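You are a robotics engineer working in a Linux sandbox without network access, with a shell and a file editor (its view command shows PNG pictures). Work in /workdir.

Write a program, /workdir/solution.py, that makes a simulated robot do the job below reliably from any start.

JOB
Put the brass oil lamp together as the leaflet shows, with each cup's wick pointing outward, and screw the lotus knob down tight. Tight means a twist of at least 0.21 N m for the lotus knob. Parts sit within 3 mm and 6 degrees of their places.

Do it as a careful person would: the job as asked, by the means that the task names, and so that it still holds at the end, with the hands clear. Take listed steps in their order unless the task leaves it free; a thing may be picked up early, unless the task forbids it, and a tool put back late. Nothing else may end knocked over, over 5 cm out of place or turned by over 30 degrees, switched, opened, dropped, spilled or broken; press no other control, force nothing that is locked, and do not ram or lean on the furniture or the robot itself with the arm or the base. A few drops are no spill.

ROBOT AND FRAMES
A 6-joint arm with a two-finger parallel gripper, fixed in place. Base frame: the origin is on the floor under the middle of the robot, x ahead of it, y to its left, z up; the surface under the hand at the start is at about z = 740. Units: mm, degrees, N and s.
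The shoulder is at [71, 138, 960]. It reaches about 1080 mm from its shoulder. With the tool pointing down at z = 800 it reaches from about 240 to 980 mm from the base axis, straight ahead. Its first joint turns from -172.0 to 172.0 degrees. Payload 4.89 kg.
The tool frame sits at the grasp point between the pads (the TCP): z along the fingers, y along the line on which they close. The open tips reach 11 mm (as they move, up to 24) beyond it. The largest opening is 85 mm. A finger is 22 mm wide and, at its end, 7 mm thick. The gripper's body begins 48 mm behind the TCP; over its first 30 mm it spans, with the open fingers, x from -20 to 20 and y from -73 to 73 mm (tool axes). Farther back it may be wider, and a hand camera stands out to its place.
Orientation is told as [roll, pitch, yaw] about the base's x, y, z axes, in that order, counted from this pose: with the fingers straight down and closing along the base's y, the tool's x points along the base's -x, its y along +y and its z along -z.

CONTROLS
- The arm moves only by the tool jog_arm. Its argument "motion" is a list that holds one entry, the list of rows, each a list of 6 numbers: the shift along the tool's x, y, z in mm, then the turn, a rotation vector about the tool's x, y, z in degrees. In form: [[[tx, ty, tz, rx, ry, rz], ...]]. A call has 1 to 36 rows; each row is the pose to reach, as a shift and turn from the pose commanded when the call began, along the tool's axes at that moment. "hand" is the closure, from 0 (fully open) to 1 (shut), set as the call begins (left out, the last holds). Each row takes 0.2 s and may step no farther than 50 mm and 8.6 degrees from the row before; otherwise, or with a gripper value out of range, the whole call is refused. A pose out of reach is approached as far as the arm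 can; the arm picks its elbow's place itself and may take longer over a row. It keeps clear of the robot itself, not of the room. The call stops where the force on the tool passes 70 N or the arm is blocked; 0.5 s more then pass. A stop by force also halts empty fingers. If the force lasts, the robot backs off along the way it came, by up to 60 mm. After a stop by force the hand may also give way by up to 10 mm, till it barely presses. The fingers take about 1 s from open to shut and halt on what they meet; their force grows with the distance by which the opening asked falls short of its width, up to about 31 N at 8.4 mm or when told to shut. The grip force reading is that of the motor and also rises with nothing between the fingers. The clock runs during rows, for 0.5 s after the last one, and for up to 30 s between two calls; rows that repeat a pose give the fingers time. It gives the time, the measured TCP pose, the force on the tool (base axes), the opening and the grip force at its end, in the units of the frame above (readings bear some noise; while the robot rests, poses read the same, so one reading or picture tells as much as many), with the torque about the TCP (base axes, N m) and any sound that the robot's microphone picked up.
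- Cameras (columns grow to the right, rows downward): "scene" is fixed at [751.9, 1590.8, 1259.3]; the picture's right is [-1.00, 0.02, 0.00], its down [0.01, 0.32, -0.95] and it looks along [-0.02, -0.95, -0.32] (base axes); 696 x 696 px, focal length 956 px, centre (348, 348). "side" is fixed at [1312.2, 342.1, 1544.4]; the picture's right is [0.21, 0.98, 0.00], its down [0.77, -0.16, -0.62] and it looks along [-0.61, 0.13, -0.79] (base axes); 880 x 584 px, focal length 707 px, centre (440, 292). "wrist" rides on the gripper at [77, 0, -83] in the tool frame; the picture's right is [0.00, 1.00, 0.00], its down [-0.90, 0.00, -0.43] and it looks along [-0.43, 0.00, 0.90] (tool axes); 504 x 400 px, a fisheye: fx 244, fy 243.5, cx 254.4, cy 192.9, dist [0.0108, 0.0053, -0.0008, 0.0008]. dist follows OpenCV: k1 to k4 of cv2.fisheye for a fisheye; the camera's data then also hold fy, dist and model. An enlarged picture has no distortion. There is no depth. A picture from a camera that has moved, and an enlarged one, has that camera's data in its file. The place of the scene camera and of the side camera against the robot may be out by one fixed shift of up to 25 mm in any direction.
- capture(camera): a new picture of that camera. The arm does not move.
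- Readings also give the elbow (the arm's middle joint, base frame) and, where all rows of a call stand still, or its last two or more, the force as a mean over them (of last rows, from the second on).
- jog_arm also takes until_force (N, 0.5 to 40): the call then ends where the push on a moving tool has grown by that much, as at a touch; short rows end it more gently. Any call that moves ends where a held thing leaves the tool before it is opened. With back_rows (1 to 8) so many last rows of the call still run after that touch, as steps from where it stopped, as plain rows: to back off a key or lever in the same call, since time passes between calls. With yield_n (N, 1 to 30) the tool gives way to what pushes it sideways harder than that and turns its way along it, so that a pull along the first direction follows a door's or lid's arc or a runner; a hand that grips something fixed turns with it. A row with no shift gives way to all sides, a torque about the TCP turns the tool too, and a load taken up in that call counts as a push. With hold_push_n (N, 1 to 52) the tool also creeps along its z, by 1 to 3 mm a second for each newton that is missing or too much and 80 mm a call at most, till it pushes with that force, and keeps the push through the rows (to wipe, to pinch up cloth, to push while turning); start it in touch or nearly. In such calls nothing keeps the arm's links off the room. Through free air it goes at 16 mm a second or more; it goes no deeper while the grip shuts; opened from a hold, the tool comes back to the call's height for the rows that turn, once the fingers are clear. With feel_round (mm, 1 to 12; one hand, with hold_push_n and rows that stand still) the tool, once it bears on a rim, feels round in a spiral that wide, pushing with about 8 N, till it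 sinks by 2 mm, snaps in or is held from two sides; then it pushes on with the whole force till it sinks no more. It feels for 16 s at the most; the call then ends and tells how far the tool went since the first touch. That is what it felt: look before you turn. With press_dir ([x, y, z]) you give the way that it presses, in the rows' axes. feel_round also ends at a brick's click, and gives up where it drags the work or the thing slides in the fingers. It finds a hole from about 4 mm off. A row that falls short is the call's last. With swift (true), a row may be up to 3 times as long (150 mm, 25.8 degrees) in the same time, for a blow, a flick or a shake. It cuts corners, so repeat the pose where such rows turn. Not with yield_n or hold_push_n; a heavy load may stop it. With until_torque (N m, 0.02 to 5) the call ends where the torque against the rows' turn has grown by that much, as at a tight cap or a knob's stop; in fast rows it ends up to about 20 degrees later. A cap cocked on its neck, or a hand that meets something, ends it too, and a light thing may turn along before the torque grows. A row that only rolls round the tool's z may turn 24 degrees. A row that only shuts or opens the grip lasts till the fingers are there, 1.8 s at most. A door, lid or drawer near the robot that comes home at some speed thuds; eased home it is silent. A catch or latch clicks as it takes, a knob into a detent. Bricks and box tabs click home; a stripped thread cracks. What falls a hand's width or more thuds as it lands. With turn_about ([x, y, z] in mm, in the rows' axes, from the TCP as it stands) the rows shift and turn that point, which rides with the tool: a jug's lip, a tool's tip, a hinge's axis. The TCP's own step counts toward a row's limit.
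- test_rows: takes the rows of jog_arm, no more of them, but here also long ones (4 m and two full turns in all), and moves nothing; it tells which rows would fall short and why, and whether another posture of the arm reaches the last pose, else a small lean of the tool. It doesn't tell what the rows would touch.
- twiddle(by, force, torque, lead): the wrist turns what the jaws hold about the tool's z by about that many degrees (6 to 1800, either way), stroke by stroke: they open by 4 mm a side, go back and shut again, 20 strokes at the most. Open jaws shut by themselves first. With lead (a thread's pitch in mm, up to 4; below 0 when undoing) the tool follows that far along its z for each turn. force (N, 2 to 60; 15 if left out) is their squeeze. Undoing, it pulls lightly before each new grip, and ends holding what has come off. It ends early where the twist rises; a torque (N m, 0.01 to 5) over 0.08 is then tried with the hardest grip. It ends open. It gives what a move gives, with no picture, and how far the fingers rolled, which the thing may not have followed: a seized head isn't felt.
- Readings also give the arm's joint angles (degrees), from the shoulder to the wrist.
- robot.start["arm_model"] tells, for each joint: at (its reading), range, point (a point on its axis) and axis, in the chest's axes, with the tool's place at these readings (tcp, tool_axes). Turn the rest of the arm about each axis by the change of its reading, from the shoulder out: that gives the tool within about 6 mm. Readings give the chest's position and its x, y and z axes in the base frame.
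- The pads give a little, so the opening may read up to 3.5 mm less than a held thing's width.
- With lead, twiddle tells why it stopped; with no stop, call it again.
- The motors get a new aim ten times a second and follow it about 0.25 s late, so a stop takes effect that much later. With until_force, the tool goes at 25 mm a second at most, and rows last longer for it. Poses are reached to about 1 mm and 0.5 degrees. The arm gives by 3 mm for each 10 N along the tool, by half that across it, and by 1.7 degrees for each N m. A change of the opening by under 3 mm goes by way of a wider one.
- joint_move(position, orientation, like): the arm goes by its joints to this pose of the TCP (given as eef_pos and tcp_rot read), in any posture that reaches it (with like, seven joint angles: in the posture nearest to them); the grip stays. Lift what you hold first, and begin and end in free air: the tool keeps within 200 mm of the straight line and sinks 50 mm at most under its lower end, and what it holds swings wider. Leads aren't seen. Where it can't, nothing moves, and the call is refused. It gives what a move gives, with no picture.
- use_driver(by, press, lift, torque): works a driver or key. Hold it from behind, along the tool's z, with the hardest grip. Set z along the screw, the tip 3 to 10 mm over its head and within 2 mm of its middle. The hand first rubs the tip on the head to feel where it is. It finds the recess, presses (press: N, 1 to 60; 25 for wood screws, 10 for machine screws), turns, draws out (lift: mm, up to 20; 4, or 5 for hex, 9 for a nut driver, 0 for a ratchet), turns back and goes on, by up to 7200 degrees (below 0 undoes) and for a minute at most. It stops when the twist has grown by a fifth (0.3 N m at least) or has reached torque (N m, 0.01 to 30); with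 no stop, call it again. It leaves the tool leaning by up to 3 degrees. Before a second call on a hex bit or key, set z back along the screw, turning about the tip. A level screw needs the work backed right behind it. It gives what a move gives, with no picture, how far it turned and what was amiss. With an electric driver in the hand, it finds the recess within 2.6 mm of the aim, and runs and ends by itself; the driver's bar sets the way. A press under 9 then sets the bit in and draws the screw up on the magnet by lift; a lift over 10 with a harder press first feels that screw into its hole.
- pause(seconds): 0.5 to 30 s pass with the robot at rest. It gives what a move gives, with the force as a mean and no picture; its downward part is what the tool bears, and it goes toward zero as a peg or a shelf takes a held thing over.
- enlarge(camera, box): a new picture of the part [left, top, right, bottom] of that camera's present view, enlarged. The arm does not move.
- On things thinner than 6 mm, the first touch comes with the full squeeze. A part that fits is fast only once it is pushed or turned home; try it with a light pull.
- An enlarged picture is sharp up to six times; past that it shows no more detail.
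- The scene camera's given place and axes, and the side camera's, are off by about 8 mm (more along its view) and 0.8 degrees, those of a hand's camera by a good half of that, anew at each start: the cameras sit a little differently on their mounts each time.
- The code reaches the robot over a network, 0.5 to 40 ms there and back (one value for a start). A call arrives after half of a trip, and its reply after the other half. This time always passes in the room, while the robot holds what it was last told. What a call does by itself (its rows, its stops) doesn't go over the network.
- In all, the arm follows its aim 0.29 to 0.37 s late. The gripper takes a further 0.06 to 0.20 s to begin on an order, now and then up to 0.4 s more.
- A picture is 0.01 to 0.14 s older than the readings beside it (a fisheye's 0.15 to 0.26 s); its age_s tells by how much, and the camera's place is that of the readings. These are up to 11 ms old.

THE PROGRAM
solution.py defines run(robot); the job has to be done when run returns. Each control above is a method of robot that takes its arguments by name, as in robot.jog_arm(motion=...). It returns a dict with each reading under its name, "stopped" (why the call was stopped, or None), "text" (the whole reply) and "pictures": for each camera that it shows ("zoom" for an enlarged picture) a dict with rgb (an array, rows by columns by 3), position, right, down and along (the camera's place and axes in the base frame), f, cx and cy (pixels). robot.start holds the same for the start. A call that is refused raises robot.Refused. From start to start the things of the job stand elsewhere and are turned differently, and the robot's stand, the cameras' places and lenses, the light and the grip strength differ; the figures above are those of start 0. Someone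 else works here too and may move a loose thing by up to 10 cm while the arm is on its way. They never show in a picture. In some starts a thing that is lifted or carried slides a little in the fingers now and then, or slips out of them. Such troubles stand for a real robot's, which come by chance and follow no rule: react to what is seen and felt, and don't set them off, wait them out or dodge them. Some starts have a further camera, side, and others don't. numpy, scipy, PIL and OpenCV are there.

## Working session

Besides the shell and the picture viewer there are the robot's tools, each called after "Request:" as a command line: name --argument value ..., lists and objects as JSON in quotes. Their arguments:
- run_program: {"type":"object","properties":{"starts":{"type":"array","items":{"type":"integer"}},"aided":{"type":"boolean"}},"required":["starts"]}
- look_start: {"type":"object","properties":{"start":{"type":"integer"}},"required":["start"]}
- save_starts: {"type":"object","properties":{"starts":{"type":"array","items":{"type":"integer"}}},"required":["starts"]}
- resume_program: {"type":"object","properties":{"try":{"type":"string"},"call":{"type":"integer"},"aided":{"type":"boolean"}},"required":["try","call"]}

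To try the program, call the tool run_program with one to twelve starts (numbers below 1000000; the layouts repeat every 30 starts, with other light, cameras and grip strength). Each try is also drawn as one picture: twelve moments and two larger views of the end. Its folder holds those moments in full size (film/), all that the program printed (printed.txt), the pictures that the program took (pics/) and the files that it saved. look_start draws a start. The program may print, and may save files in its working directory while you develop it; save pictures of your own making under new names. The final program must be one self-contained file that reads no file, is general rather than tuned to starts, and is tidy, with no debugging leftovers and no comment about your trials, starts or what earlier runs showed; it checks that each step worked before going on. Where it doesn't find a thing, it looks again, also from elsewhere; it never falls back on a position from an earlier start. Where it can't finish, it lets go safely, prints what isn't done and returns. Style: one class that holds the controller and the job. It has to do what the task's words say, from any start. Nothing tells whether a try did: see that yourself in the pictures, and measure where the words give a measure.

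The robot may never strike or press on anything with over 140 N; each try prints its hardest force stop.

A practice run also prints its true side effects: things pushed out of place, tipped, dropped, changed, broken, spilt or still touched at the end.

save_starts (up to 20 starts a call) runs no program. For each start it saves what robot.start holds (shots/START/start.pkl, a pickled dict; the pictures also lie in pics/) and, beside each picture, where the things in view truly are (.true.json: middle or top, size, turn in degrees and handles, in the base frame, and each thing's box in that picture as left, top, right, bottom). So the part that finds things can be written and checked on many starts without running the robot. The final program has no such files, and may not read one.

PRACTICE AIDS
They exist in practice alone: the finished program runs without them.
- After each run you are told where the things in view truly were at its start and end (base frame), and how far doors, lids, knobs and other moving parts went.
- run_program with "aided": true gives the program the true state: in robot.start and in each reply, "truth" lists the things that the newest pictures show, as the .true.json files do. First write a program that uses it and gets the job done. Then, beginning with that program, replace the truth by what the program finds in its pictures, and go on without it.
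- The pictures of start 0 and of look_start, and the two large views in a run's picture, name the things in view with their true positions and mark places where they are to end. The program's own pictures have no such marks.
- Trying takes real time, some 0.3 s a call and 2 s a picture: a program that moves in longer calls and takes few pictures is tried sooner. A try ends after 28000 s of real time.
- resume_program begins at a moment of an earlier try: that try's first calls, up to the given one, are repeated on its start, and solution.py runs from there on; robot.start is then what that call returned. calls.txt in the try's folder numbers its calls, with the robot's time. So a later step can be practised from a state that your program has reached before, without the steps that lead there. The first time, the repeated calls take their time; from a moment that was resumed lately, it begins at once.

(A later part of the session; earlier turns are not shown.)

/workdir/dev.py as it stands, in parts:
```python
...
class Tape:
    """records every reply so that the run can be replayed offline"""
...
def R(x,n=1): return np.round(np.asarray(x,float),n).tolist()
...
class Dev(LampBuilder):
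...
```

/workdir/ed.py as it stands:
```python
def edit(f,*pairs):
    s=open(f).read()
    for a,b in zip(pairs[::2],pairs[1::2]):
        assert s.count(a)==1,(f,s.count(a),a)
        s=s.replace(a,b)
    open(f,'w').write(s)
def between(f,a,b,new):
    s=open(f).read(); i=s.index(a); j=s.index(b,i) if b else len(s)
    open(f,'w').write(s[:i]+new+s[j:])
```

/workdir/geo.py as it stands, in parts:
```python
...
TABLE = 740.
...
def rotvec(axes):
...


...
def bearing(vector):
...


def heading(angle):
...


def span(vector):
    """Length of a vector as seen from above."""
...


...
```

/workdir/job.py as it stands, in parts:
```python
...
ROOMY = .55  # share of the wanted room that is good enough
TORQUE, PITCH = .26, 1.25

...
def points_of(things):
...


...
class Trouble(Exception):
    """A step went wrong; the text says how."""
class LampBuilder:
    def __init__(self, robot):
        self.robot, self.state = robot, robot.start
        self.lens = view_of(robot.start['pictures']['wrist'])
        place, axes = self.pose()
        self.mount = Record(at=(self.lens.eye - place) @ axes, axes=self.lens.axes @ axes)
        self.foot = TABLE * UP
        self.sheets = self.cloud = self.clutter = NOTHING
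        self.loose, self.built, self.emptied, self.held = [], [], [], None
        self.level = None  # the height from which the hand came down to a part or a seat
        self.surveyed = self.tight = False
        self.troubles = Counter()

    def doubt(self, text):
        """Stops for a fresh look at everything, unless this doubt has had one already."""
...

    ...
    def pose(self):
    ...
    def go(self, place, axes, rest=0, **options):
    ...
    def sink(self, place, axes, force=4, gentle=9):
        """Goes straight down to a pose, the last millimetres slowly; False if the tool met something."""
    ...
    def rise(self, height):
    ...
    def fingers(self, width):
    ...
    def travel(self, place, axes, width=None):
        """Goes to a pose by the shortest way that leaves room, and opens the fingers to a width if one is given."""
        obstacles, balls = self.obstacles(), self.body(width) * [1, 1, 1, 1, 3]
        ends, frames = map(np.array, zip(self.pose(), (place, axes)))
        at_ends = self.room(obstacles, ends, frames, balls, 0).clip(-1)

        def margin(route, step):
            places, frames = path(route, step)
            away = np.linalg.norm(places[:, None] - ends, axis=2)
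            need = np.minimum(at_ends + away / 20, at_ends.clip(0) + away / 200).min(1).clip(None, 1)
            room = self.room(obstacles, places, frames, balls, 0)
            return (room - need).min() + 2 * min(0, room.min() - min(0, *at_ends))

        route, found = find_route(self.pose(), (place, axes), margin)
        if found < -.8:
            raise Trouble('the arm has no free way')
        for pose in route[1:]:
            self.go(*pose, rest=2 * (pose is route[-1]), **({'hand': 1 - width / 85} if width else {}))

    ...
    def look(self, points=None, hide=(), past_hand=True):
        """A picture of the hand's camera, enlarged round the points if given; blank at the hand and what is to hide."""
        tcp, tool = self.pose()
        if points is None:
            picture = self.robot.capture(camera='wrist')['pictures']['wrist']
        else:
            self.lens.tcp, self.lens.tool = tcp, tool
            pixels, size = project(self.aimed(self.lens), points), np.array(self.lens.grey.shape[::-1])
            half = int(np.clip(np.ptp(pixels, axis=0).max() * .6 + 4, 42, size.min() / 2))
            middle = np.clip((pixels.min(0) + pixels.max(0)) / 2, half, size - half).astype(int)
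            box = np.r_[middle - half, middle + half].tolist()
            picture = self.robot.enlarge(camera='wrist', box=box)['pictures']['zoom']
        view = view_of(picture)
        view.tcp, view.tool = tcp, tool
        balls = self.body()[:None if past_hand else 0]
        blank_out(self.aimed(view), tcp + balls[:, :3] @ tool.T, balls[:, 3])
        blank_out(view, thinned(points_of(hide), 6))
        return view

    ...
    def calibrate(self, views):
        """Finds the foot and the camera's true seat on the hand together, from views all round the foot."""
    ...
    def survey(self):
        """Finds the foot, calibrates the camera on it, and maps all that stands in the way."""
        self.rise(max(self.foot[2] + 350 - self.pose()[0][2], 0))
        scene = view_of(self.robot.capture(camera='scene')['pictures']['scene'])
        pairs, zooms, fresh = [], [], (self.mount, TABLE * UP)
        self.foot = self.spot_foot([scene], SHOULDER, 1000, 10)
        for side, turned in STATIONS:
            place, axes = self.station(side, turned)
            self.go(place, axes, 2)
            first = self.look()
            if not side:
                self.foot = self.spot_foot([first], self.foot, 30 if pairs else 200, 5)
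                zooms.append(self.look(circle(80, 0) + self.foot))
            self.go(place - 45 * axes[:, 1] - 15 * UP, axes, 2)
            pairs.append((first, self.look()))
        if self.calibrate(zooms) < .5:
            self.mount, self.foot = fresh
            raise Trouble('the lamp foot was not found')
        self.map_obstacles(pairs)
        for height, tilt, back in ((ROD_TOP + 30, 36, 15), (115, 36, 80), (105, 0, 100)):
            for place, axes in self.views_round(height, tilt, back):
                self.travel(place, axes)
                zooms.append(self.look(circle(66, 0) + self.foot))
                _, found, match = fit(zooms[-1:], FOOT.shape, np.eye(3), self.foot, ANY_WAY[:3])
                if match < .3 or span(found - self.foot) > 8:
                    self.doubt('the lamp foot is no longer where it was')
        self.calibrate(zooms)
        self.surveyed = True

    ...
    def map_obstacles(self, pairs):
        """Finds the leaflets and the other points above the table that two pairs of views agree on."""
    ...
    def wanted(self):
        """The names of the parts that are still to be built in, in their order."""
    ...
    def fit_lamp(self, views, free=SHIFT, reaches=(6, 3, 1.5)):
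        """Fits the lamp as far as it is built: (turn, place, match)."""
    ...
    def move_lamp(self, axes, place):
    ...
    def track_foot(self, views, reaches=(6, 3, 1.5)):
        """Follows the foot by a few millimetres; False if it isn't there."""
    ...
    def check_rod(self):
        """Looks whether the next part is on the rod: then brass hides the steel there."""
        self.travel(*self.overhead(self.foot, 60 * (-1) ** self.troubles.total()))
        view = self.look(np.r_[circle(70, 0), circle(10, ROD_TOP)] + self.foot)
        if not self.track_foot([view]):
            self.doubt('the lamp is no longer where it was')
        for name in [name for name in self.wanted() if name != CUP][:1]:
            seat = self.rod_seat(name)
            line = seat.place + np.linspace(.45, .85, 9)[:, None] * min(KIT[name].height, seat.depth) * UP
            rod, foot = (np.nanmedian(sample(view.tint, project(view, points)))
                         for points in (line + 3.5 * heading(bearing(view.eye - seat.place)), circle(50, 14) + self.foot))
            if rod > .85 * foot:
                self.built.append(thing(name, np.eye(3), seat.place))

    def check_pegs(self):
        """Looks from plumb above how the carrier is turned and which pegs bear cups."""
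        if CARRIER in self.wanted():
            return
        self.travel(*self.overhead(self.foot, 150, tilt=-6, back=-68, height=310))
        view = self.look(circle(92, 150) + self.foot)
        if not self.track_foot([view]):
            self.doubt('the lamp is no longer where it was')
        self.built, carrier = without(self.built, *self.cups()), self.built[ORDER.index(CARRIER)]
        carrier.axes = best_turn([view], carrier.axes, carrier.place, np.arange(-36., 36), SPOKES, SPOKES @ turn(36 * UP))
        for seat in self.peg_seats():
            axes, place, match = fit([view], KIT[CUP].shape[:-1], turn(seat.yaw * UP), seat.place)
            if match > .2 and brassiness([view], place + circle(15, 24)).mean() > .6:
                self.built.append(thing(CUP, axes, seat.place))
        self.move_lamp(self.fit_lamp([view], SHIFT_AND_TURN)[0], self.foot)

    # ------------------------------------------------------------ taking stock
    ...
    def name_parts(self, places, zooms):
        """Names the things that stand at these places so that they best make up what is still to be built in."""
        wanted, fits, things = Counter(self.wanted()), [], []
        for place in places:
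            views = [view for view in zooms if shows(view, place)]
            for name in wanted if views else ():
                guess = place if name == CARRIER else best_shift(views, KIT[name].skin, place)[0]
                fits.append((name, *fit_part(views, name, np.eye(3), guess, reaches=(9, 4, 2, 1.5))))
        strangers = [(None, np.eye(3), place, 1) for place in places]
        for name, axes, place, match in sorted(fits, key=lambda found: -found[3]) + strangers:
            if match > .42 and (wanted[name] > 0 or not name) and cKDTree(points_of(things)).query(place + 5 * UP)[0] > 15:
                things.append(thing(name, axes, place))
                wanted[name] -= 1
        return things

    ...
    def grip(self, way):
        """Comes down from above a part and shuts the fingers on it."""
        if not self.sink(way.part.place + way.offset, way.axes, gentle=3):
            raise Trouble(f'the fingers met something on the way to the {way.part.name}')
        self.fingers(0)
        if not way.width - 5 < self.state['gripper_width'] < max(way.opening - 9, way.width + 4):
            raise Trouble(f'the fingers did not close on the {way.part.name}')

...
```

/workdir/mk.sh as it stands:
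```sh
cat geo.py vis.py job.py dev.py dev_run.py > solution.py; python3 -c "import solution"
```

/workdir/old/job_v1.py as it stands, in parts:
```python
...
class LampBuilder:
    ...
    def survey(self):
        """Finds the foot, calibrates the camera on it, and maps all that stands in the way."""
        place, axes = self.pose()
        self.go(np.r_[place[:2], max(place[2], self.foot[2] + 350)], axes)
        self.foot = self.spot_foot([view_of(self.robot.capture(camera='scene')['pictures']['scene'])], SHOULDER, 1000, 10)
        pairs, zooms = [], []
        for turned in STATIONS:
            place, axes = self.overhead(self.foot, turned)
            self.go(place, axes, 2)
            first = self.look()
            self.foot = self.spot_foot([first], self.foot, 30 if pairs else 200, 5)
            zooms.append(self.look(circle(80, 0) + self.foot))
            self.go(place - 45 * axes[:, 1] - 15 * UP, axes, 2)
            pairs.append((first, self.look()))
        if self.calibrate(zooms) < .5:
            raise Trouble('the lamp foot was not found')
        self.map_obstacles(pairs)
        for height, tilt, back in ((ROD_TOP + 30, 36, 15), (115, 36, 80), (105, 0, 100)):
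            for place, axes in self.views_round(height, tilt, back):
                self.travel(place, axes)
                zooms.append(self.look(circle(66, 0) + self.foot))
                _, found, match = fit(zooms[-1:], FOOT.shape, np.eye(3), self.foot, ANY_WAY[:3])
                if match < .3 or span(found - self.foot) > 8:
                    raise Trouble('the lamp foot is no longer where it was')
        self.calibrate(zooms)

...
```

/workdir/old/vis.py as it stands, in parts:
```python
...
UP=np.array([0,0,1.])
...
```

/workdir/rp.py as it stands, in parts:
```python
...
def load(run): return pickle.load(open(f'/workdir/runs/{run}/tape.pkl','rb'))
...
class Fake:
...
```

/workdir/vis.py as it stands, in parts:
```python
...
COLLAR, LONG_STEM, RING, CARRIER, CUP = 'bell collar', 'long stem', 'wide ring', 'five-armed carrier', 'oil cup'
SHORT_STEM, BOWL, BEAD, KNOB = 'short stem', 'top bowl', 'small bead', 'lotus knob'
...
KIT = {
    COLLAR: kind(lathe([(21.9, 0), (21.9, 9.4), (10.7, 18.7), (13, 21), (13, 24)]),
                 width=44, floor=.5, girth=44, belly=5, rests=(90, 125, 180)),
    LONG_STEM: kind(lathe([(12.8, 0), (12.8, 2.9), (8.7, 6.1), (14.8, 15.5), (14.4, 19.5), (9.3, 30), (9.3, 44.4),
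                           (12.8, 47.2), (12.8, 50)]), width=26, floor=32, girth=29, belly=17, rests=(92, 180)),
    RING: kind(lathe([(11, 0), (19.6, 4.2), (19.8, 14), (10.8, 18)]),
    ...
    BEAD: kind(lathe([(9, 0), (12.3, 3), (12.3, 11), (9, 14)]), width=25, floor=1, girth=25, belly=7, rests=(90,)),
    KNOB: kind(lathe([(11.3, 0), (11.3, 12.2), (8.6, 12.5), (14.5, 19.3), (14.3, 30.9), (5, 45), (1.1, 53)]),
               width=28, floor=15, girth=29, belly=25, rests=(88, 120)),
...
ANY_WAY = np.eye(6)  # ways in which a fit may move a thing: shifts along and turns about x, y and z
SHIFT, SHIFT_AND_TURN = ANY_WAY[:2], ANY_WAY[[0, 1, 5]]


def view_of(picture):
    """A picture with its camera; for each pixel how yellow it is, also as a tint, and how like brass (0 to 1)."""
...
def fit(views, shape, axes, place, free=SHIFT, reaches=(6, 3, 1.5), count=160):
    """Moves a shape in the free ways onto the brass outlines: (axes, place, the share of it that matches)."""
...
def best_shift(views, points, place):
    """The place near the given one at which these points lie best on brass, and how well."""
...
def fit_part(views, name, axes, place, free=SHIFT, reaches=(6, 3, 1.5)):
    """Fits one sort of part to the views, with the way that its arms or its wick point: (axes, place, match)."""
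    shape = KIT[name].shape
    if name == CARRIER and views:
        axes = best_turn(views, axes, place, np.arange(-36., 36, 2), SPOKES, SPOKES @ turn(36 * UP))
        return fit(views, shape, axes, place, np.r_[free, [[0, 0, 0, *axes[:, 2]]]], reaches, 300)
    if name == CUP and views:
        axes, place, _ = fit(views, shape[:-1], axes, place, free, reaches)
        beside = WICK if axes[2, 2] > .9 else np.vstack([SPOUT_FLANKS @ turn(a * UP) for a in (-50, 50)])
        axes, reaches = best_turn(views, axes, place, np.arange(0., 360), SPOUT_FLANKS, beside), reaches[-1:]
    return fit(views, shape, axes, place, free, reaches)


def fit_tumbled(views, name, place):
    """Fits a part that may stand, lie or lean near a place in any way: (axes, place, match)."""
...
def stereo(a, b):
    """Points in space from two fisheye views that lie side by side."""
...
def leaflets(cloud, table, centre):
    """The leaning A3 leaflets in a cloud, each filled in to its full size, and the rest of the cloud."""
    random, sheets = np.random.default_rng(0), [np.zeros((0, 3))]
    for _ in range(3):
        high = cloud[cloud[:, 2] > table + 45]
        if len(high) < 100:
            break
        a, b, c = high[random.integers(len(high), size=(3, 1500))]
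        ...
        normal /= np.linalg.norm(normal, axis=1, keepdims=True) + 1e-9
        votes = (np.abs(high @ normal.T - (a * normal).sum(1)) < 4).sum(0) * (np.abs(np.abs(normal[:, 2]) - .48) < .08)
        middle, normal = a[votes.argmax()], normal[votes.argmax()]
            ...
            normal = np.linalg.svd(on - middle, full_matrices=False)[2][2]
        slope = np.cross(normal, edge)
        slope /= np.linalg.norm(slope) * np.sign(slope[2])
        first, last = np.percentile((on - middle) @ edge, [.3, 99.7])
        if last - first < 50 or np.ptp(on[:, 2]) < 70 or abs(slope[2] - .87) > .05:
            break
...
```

View /workdir/v/a.png

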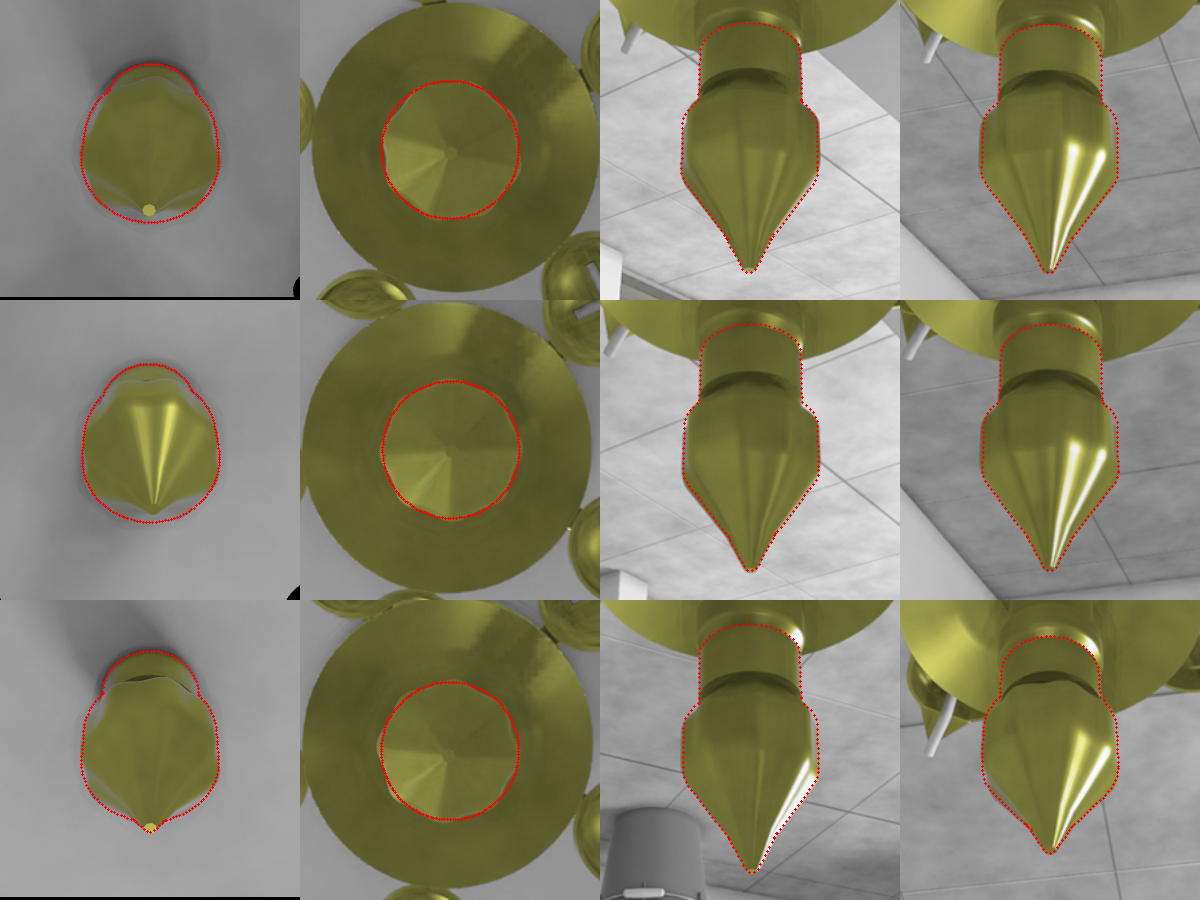

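```bash
cd /workdir; python3 - <<'E'
from ed import *
edit('vis.py',
"(11.3, 0), (11.3, 12.2), (8.6, 12.5), (14.5, 19.3), (14.3, 30.9), (5, 45), (1.1, 53)",
"(11.1, 0), (11.1, 12.4), (8.2, 12.7), (14, 19), (14.2, 30.9), (5, 45), (1.1, 53)",
"""    return fit(views, shape, axes, place, free, reaches)


def fit_tumbled""",
"""    axes, place, match = fit(views, shape, axes, place, free, reaches)
    return axes, place, match * (1.25 if name == KNOB else 1)  # the knob's flutes stray from its round model


def fit_tumbled""",
"""        slope = np.cross(normal, edge)
        slope /= np.linalg.norm(slope) * np.sign(slope[2])
        first""",
"""        slope = LEAN[1] * UP - LEAN[0] * heading(bearing(normal * normal[2]))
        first""",
"abs(slope[2] - .87) > .05:","abs(abs(normal[2]) - LEAN[0]) > .08:",
"np.abs(np.abs(normal[:, 2]) - .48) < .08)","np.abs(np.abs(normal[:, 2]) - LEAN[0]) < .08)",
"SHIFT, SHIFT_AND_TURN = ANY_WAY[:2], ANY_WAY[[0, 1, 5]]\n","SHIFT, SHIFT_AND_TURN = ANY_WAY[:2], ANY_WAY[[0, 1, 5]]\nLEAN = heading(61)  # how a leaflet rises on its stand\n")
edit('job.py',
"""        if not self.track_foot([view]):
            self.doubt('the lamp is no longer where it was')
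        self.built, carrier""",
"""        if BOWL in self.wanted():
            self.track_foot([view])
        self.built, carrier""",
"""        self.move_lamp(self.fit_lamp([view], SHIFT_AND_TURN)[0], self.foot)
""",
"""        axes, place, match = self.fit_lamp([view], SHIFT_AND_TURN)
        self.move_lamp(axes, self.foot)
        if match < .3 or span(place - self.foot) > 3:
            self.doubt('the lamp is no longer where it was')
""",
"""                guess = place if name == CARRIER else best_shift(views, KIT[name].skin, place)[0]
                fits.append((name, *fit_part(views, name, np.eye(3), guess, reaches=(9, 4, 2, 1.5))))
        strangers = [(None, np.eye(3), place, 1) for place in places]
        for name, axes, place, match in sorted(fits, key=lambda found: -found[3]) + strangers:
            if match > .42 and (wanted[name] > 0 or not name) and cKDTree(points_of(things)).query(place + 5 * UP)[0] > 15:
""",
"""                guess = place if name == CARRIER else best_shift(views, KIT[name].skin, place)[0]
                axes, base, match = fit_part(views, name, np.eye(3), guess, reaches=(9, 4, 2, 1.5))
                if match > .42:
                    fits.append((match - .25 / len(views) - span(base - self.foot) / 2000, name, axes, base))
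        strangers = [(0, None, np.eye(3), place) for place in places]
        for _, name, axes, place in sorted(fits, key=lambda found: -found[0]) + strangers:
            if (wanted[name] > 0 or not name) and cKDTree(points_of(things)).query(place + 5 * UP)[0] > 15:
""",
"""        if not self.sink(way.part.place + way.offset, way.axes, gentle=3):
            raise Trouble(f'the fingers met something on the way to the {way.part.name}')
        self.fingers(0)
""",
"""        place = way.part.place + way.offset
        for gap in (5, 0):
            if not self.sink(place + gap * UP, way.axes, gentle=3):
                if self.pose()[0][2] > place[2] + 1:
                    raise Trouble(f'the fingers met something on the way to the {way.part.name}')
                self.rise(1.5)
        self.fingers(0)
""")
E
sh mk.sh; python3 - <<'E'
import pickle,numpy as np,solution as S
for run,(cloud,table,centre,L) in pickle.load(open('v/clouds.pkl','rb')).items():
    sheets,_=S.leaflets(cloud,table,centre)
    for t in L:
        c=np.array(t['centre']); n=S.heading(t['yaw']-90); 
        if (centre-c)@n<0: n=-n
        e=np.cross(n,S.UP); top=c-52*n; res=lambda p:(p-top)@n-(1005-p[:,2])/np.tan(np.radians(61))
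        for sh in sheets.reshape(-1,50,70,3):
            if S.span(sh.mean((0,1))-c)<100: print(run,'   model top',S.R(res(sh[-1,[0,-1]])),'bottom',S.R(res(sh[0,[0,-1]])),'ends',S.R((sh[-1,[0,-1]]-c)@e))
E
```

```text
024_start1    model top [1.9, -1.8] bottom [1.9, -1.8] ends [237.6, -202.4]
024_start1    model top [-2.0, 2.7] bottom [-2.0, 2.7] ends [-217.4, 213.7]
024_start2    model top [-5.5, 21.3] bottom [-5.8, 21.0] ends [223.6, -215.6]
024_start2    model top [-9.2, -0.1] bottom [-9.2, -0.1] ends [220.4, -206.4]
024_start17    model top [3.4, 4.6] bottom [3.4, 4.6] ends [210.5, -217.5]
```

```bash
cd /workdir; cat > t30.py <<'E'
import rp,solution as S,numpy as np,sys,pickle,time
def rep(s,tag):
    for t in [t for t in s.robot.truth.values() if t['name']=='leaflet']:
        c=np.array(t['centre']); n=S.heading(t['yaw']-90); 
        if (s.foot-c)@n<0: n=-n
        e=np.cross(n,S.UP); top=c-52*n; res=lambda p:(p-top)@n-(1005-p[:,2])/np.tan(np.radians(61))
        for sh in s.sheets.reshape(-1,50,70,3):
            if S.span(sh.mean((0,1))-c)<100: print(tag,'   model top',S.R(res(sh[-1,[0,-1]])),'ends',S.R((sh[-1,[0,-1]]-c)@e))
for run in ('024_start2','024_start1','024_start17'):
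    T=rp.load(run); s=S.Dev(S.Tape(rp.Fake(T,0))); P=[]
    o=S.LampBuilder.map_obstacles
    def mo(self,pairs): P[:]=[pairs]; o(self,pairs); rep(s,run+' first'); print(S.R(s.mount.at,2))
    s.map_obstacles=mo.__get__(s)
    try: s.survey()
    except rp.End as e: print('END',e)
    t=time.time(); o(s,P[0]); rep(s,run+' second'); print(S.R(s.mount.at,2),time.time()-t)
    # per pair residuals
    for t in [t for t in s.robot.truth.values() if t['name']=='leaflet']:
        c=np.array(t['centre']); n=S.heading(t['yaw']-90); 
        if (s.foot-c)@n<0: n=-n
        e=np.cross(n,S.UP); top=c-52*n; res=lambda p:(p-top)@n-(1005-p[:,2])/np.tan(np.radians(61))
        o_=[]
        for pair in P[0]:
            cl=S.stereo(*pair); p=cl[(abs((cl-c)@e)<210)&(abs(res(cl))<40)&(cl[:,2]>790)]
            tb=cl[(abs(cl[:,2]-740)<25)&(S.span(cl-s.foot)<400)]
            o_.append((len(p),S.R(np.median(res(p))) if len(p) else None,len(tb),S.R(np.median(tb[:,2])-740)))
        print(o_)
E
python3 t30.py
```

```text
024_start2 first    model top [-5.5, 21.3] ends [223.6, -215.6]
024_start2 first    model top [-9.2, -0.1] ends [220.4, -206.4]
[77.23, -1.78, -90.02]
024_start2 second    model top [-3.0, 17.5] ends [227.6, -211.9]
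024_start2 second    model top [-12.6, 11.0] ends [225.6, -207.6]
[77.09, -2.0, -89.34] 5.802703857421875
[(1092, -1.7, 14895, 3.6), (1804, 11.4, 8062, 11.8), (484, 10.9, 5408, 10.4), (1395, -0.3, 13637, 5.5), (0, None, 10445, 11.6), (0, None, 11283, 8.5), (0, None, 13121, 7.2), (0, None, 9845, 7.7), (0, None, 9361, 5.3), (3630, -13.4, 14283, 8.7)]
[(4839, -7.9, 14895, 3.6), (5064, 11.3, 8062, 11.8), (0, None, 5408, 10.4), (2867, 0.2, 13637, 5.5), (0, None, 10445, 11.6), (0, None, 11283, 8.5), (6219, -0.9, 13121, 7.2), (1817, 4.5, 9845, 7.7), (5900, -18.7, 9361, 5.3), (4240, -2.7, 14283, 8.7)]
024_start1 first    model top [1.9, -1.8] ends [237.6, -202.4]
024_start1 first    model top [-2.0, 2.7] ends [-217.4, 213.7]
[77.65, 2.55, -80.24]
024_start1 second    model top [-3.7, 0.8] ends [-203.1, 236.9]
024_start1 second    model top [-0.4, -1.4] ends [214.3, -215.0]
[75.8, 3.17, -80.1] 5.8199546337127686
[(2948, 0.2, 16754, 6.6), (4430, -2.0, 12814, 6.9), (3142, -1.9, 9879, 7.2), (1813, -1.3, 16417, 5.4), (0, None, 14267, 4.6), (0, None, 14644, 9.1), (6, -3.4, 16626, 6.1), (0, None, 11015, 8.8), (0, None, 14739, 4.8), (4233, -0.4, 18347, 8.6)]
[(6138, 0.0, 16754, 6.6), (5904, -2.1, 12814, 6.9), (0, None, 9879, 7.2), (4107, -1.4, 16417, 5.4), (0, None, 14267, 4.6), (39, 17.5, 14644, 9.1), (7394, -0.9, 16626, 6.1), (1151, 3.6, 11015, 8.8), (7337, -3.0, 14739, 4.8), (6026, 1.1, 18347, 8.6)]
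024_start17 first    model top [3.4, 4.6] ends [210.5, -217.5]
[81.98, -0.63, -85.41]
024_start17 second    model top [3.0, 2.8] ends [213.1, -215.9]
[80.67, -1.14, -84.97] 6.310071706771851
[(6686, 2.3, 17262, 9.3), (6436, 3.7, 10790, 9.4), (134, 13.3, 8453, 8.8), (4979, 3.9, 14103, 8.3), (0, None, 8582, 14.9), (46, 14.3, 14217, 5.8), (7383, 2.5, 14413, 7.1), (1611, -3.1, 10546, 5.2), (7499, 2.6, 9721, 12.3), (6469, 6.3, 12272, 13.4)]
```

```bash
cd /workdir; cat > t31.py <<'E'
import rp,solution as S,numpy as np
from scipy.spatial.transform import Rotation
for run in ('024_start2','024_start1'):
    T=rp.load(run); st=None; print(run, T['log'][3][2].keys())
    for i,(n,k,r) in enumerate(T['log'][:46]):
        if 'eef_pos' in r and n!='capture': st=r
        if n=='capture' and k['camera']=='wrist':
            p=r['pictures']['wrist']; v=S.view_of(p)
            tool=Rotation.from_euler('xyz',st['tcp_rot'],degrees=True).as_matrix()@S.DOWN
            at=(v.eye-st['eef_pos'])@tool; ax=v.axes@tool
            if i<4: A=ax
            print(i,p.get('age_s'),S.R(at,2),S.R(S.rotvec(ax@A.T),2),st['clock'],r.get('clock'),st['tcp_rot'])
E
python3 t31.py; python3 -c "
import rp
T=rp.load('024_start2'); print(T['log'][2][2]['text']); print({k:v for k,v in T['log'][2][2]['pictures']['wrist'].items() if k!='rgb'})"
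```

```text
024_start2 dict_keys(['stopped', 'text', 'clock', 'eef_pos', 'tcp_rot', 'wrist_force', 'mean force', 'wrist_torque', 'gripper_width', 'grasp_force', 'joint angles', 'elbow', "joints allow a turn about the tool's z of", 'chest position', 'chest axes', 'truth', 'pictures'])
clock: 6.5
eef_pos: [151.1, 696.0, 1088.2]
tcp_rot: [0.1, -5.5, 160.7]
wrist_force: [-0.5, -0.6, -0.3]
wrist_torque: [0.02, 0.02, -0.01]
gripper_width: 85.3
grasp_force: 0.0
joint angles: [69.6, 27.0, 0.0, 64.3, 91.1, 84.5, -91.1]
elbow: [121.9, 182.9, 1339.1]
joints allow a turn about the tool's z of: [260.0, -80.0]
chest position: [0.1, 0.0, 960.0]
chest axes: [[1.0, -0.0001, 0.0], [0.0001, 1.0, 0.0], [0.0, 0.0, 1.0]]Traceback (most recent call last):
  File "/workdir/t31.py", line 12, in <module>
    print(i,p.get('age_s'),S.R(at,2),S.R(S.rotvec(ax@A.T),2),st['clock'],r.get('clock'),st['tcp_rot'])
                                                     ^
NameError: name 'A' is not defined
Traceback (most recent call last):
  File "<string>", line 3, in <module>
    T=rp.load('024_start2'); print(T['log'][2][2]['text']); print({k:v for k,v in T['log'][2][2]['pictures']['wrist'].items() if k!='rgb'})
                                                                                  ~~~~~~~~~~~~~~~~~~~~~~~~~~^^^^^^^^^
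KeyError: 'wrist'
```

```bash
cd /workdir; sed -i 's/if i<4: A=ax/if i<6: A=ax/' t31.py; python3 t31.py | cut -c1-200
```

```text
024_start2 dict_keys(['stopped', 'text', 'clock', 'eef_pos', 'tcp_rot', 'wrist_force', 'mean force', 'wrist_torque', 'gripper_width', 'grasp_force', 'joint angles', 'elbow', "joints allow a turn about
4 0.239 [77.25, 1.17, -83.43] [0.0, 0.0, 0.0] 9.3 None [-0.3, -8.3, -136.8]
7 0.251 [77.83, 1.24, -83.23] [0.02, -0.01, 0.03] 10.9 None [0.0, -7.8, -136.9]
9 0.249 [77.4, 0.93, -83.18] [0.04, 0.0, 0.06] 13.2 None [0.2, -8.0, -145.3]
11 0.248 [77.68, 1.48, -83.13] [0.02, 0.04, 0.02] 14.7 None [-0.2, -8.0, -145.7]
13 0.245 [78.37, -0.35, -83.41] [0.02, -0.01, 0.01] 17.8 None [0.0, -7.8, 144.8]
15 0.223 [78.3, -0.13, -83.6] [0.03, 0.0, 0.09] 19.3 None [-0.1, -7.8, 144.3]
17 0.231 [78.09, 0.14, -83.5] [0.01, 0.04, 0.02] 22.0 None [0.1, -8.4, 162.9]
20 0.223 [78.21, -0.13, -83.63] [-0.06, 0.01, 0.06] 23.6 None [0.0, -7.7, 162.4]
22 0.234 [77.8, -0.77, -82.95] [-0.05, 0.11, 0.03] 26.4 None [0.4, -8.2, 102.6]
25 0.249 [77.91, -1.17, -83.39] [-0.01, 0.08, 0.08] 28.0 None [-0.3, -7.9, 102.7]
27 0.236 [76.41, -1.33, -82.94] [0.01, 0.11, 0.03] 30.9 None [0.0, -8.0, 42.5]
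30 0.238 [76.24, -1.75, -83.02] [-0.01, 0.1, 0.08] 32.5 None [0.0, -8.0, 42.5]
32 0.225 [75.51, -0.37, -82.71] [0.08, 0.04, 0.08] 35.4 None [0.1, -7.8, -17.3]
35 0.251 [75.39, -0.41, -83.1] [0.01, 0.03, 0.08] 36.9 None [-0.3, -8.2, -17.2]
37 0.238 [75.77, -0.75, -82.85] [0.07, 0.1, 0.06] 39.6 None [0.1, -7.8, 0.4]
39 0.227 [75.56, -1.06, -82.93] [0.08, 0.08, 0.06] 41.1 None [0.3, -8.2, 0.4]
41 0.234 [75.79, 0.93, -83.05] [0.07, 0.07, 0.01] 44.2 None [0.1, -8.0, -69.5]
43 0.246 [75.81, 0.95, -82.86] [0.1, -0.04, 0.09] 45.7 None [-0.1, -8.0, -69.5]
45 0.234 [75.93, 0.88, -83.13] [0.03, 0.02, -0.0] 48.0 None [0.0, -8.3, -77.3]
024_start1 dict_keys(['stopped', 'text', 'clock', 'eef_pos', 'tcp_rot', 'wrist_force', 'mean force', 'wrist_torque', 'gripper_width', 'grasp_force', 'joint angles', 'elbow', "joints allow a turn about
4 0.241 [75.18, -0.0, -83.17] [0.0, 0.0, 0.0] 9.8 None [-0.3, -7.8, -125.7]
7 0.215 [75.3, 0.16, -82.79] [0.07, -0.03, -0.01] 11.5 None [0.2, -8.2, -125.8]
9 0.235 [75.05, 0.17, -83.05] [0.04, -0.01, -0.02] 14.2 None [-0.1, -8.0, -130.4]
11 0.216 [75.41, 0.27, -83.0] [0.06, -0.04, -0.01] 15.7 None [-0.1, -8.0, -130.4]
13 0.211 [76.55, 1.53, -82.95] [0.05, 0.1, -0.02] 19.1 None [0.1, -7.8, 159.5]
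15 0.236 [76.55, 1.53, -82.95] [0.05, 0.09, -0.01] 20.6 None [0.1, -7.8, 159.5]
17 0.213 [76.06, 1.2, -83.16] [-0.03, 0.02, -0.01] 23.3 None [-0.2, -8.3, 177.3]
20 0.217 [76.02, 1.48, -83.29] [0.03, 0.01, -0.03] 24.9 None [0.0, -7.8, 177.8]
22 0.223 [77.6, 1.43, -83.41] [0.03, 0.13, 0.03] 27.9 None [0.2, -8.0, 116.9]
25 0.227 [77.67, 1.62, -83.28] [0.08, 0.07, -0.04] 29.5 None [-0.3, -8.1, 117.0]
27 0.224 [78.43, 0.38, -83.58] [0.04, 0.1, -0.03] 32.4 None [0.1, -8.1, 56.0]
30 0.238 [78.22, -0.03, -83.66] [0.06, 0.1, 0.02] 34.1 None [0.1, -8.1, 56.5]
32 0.211 [77.56, -1.33, -83.34] [0.08, 0.04, 0.04] 37.0 None [-0.6, -7.9, -2.7]
35 0.215 [77.6, -1.54, -83.02] [0.07, 0.01, -0.01] 38.6 None [0.4, -8.0, -2.8]
37 0.212 [77.92, -0.62, -83.56] [0.11, 0.07, 0.01] 41.4 None [-0.2, -8.0, 15.2]
39 0.226 [78.11, -1.42, -83.48] [0.09, -0.01, -0.0] 42.9 None [-0.1, -8.0, 15.7]
41 0.221 [76.17, -1.39, -83.0] [0.1, -0.01, -0.02] 46.2 None [-0.1, -7.8, -54.4]
43 0.222 [76.34, -1.23, -83.2] [0.09, 0.07, -0.04] 47.8 None [0.2, -8.3, -54.4]
45 0.231 [76.31, -1.49, -82.98] [0.14, 0.03, 0.0] 50.1 None [0.1, -7.7, -62.8]
```

```bash
cd /workdir; python3 -c "
import rp
T=rp.load('024_start2')
for i in (4,5,7): print({k:v for k,v in list(T['log'][i][2]['pictures'].values())[0].items() if k!='rgb'})"
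```

```text
{'position': array([ 354.9,  774.3, 1162.3]), 'right': array([ 0.685 , -0.7285, -0.0041]), 'down': array([-0.6041, -0.571 ,  0.5559]), 'along': array([-0.4074, -0.3783, -0.8312]), 'f': 244.0, 'cx': 254.4, 'cy': 192.9, 'fy': 243.5, 'dist': array([ 0.0108,  0.0053, -0.0008,  0.0008]), 'model': 'fisheye', 'age_s': 0.239}
{'position': array([ 354.8,  774.4, 1162.3]), 'right': array([ 0.6849, -0.7286, -0.004 ]), 'down': array([-0.6042, -0.5709,  0.5558]), 'along': array([-0.4074, -0.3783, -0.8313]), 'f': 661.3, 'cx': 361.8, 'cy': 703.0, 'age_s': 0.239}
{'position': array([ 324.7,  807.1, 1143.9]), 'right': array([ 0.6846, -0.7289,  0.001 ]), 'down': array([-0.6096, -0.5718,  0.5489]), 'along': array([-0.3995, -0.3765, -0.8359]), 'f': 244.0, 'cx': 254.4, 'cy': 192.9, 'fy': 243.5, 'dist': array([ 0.0108,  0.0053, -0.0008,  0.0008]), 'model': 'fisheye', 'age_s': 0.251}
```

```bash
cd /workdir; python3 - <<'E'
from ed import *
edit('job.py',
"        self.mount = Record(at=(self.lens.eye - place) @ axes, axes=self.lens.axes @ axes)\n",
"        self.mount = self.given_mount = Record(at=(self.lens.eye - place) @ axes, axes=self.lens.axes @ axes)\n",
"        view.tcp, view.tool = tcp, tool\n",
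"        view.tcp, view.tool = tcp, view.axes.T @ self.given_mount.axes\n",
"pairs, zooms, fresh = [], [], (self.mount, TABLE * UP)","pairs, zooms = [], []",
"self.mount, self.foot = fresh","self.mount, self.foot = self.given_mount, TABLE * UP",
"self.go(place, axes, 2)","self.go(place, axes, SETTLE)",
"- 15 * UP, axes, 2)","- 15 * UP, axes, SETTLE)",
"rest=2 * (pose","rest=SETTLE * (pose",
"TORQUE, PITCH","SETTLE = 4  # rows of rest after which the arm stands still for a picture\nTORQUE, PITCH")
E
sh mk.sh; python3 t30.py | cut -c1-330
```

```text
024_start2 first    model top [2.4, 5.7] ends [233.7, -206.3]
024_start2 first    model top [1.4, -2.0] ends [-217.9, 213.0]
[77.1, -1.51, -89.94]
024_start2 second    model top [3.0, 2.3] ends [233.4, -206.6]
024_start2 second    model top [-4.6, 1.4] ends [213.2, -217.1]
[77.08, -2.28, -89.24] 5.007110118865967
[(1091, 0.8, 15010, 3.7), (1737, 3.6, 8097, 11.5), (424, -1.4, 6537, 9.1), (1376, 5.2, 13946, 6.4), (0, None, 10566, 11.3), (0, None, 11501, 7.9), (0, None, 13540, 6.9), (0, None, 9836, 7.9), (0, None, 9650, 7.0), (3729, -9.8, 14505, 9.2)]
[(4854, -4.9, 15010, 3.7), (5018, 6.8, 8097, 11.5), (0, None, 6537, 9.1), (3082, 2.9, 13946, 6.4), (0, None, 10566, 11.3), (0, None, 11501, 7.9), (6099, -3.9, 13540, 6.9), (1850, 4.9, 9836, 7.9), (6604, -3.6, 9650, 7.0), (4242, -0.1, 14505, 9.2)]
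024_start1 first    model top [1.9, 1.5] ends [238.7, -201.3]
024_start1 first    model top [-5.4, 5.2] ends [-203.7, 232.0]
[77.39, 2.26, -80.36]
024_start1 second    model top [0.7, -0.4] ends [-204.3, 235.7]
024_start1 second    model top [0.9, 0.6] ends [-215.3, 205.4]
[75.94, 3.25, -80.04] 7.115804433822632
[(2910, 3.6, 16611, 8.9), (4575, 0.7, 12812, 8.2), (3163, -2.2, 9903, 7.0), (1968, -0.8, 16262, 6.6), (0, None, 13281, 9.3), (0, None, 15195, 8.1), (8, 6.3, 15824, 7.9), (0, None, 10514, 11.7), (0, None, 15197, 0.9), (4287, -4.1, 18185, 9.8)]
[(6229, 3.7, 16611, 8.9), (5977, 1.5, 12812, 8.2), (0, None, 9903, 7.0), (4060, 0.5, 16262, 6.6), (0, None, 13281, 9.3), (30, 14.6, 15195, 8.1), (7493, -0.7, 15824, 7.9), (1201, 9.7, 10514, 11.7), (6872, -12.5, 15197, 0.9), (5964, -0.7, 18185, 9.8)]
024_start17 first    model top [0.5, 5.8] ends [211.8, -216.4]
[82.24, -0.76, -85.44]
END diverged at 60: enlarge vs jog_arm
024_start17 second    model top [0.5, 5.8] ends [211.8, -216.4]
[82.24, -0.76, -85.44] 5.538172960281372
[(6819, 2.6, 17342, 7.9), (6540, 7.6, 10204, 12.8), (63, 4.4, 8336, 9.7), (4900, 2.2, 13993, 7.6), (0, None, 9589, 12.3), (56, 7.7, 14851, 6.6), (7425, -1.8, 14401, 7.1), (1630, 1.4, 10391, 8.1), (7527, 2.0, 11243, 8.0), (6539, 7.1, 13453, 11.4)]
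```

```bash
cd /workdir; python3 - <<'E'
from ed import *
edit('job.py',"""        self.calibrate(zooms)
        self.surveyed = True""","""        self.calibrate(zooms)
        self.map_obstacles(pairs)
        self.surveyed = True""")
E
sh mk.sh
```

```text
(no output)
```

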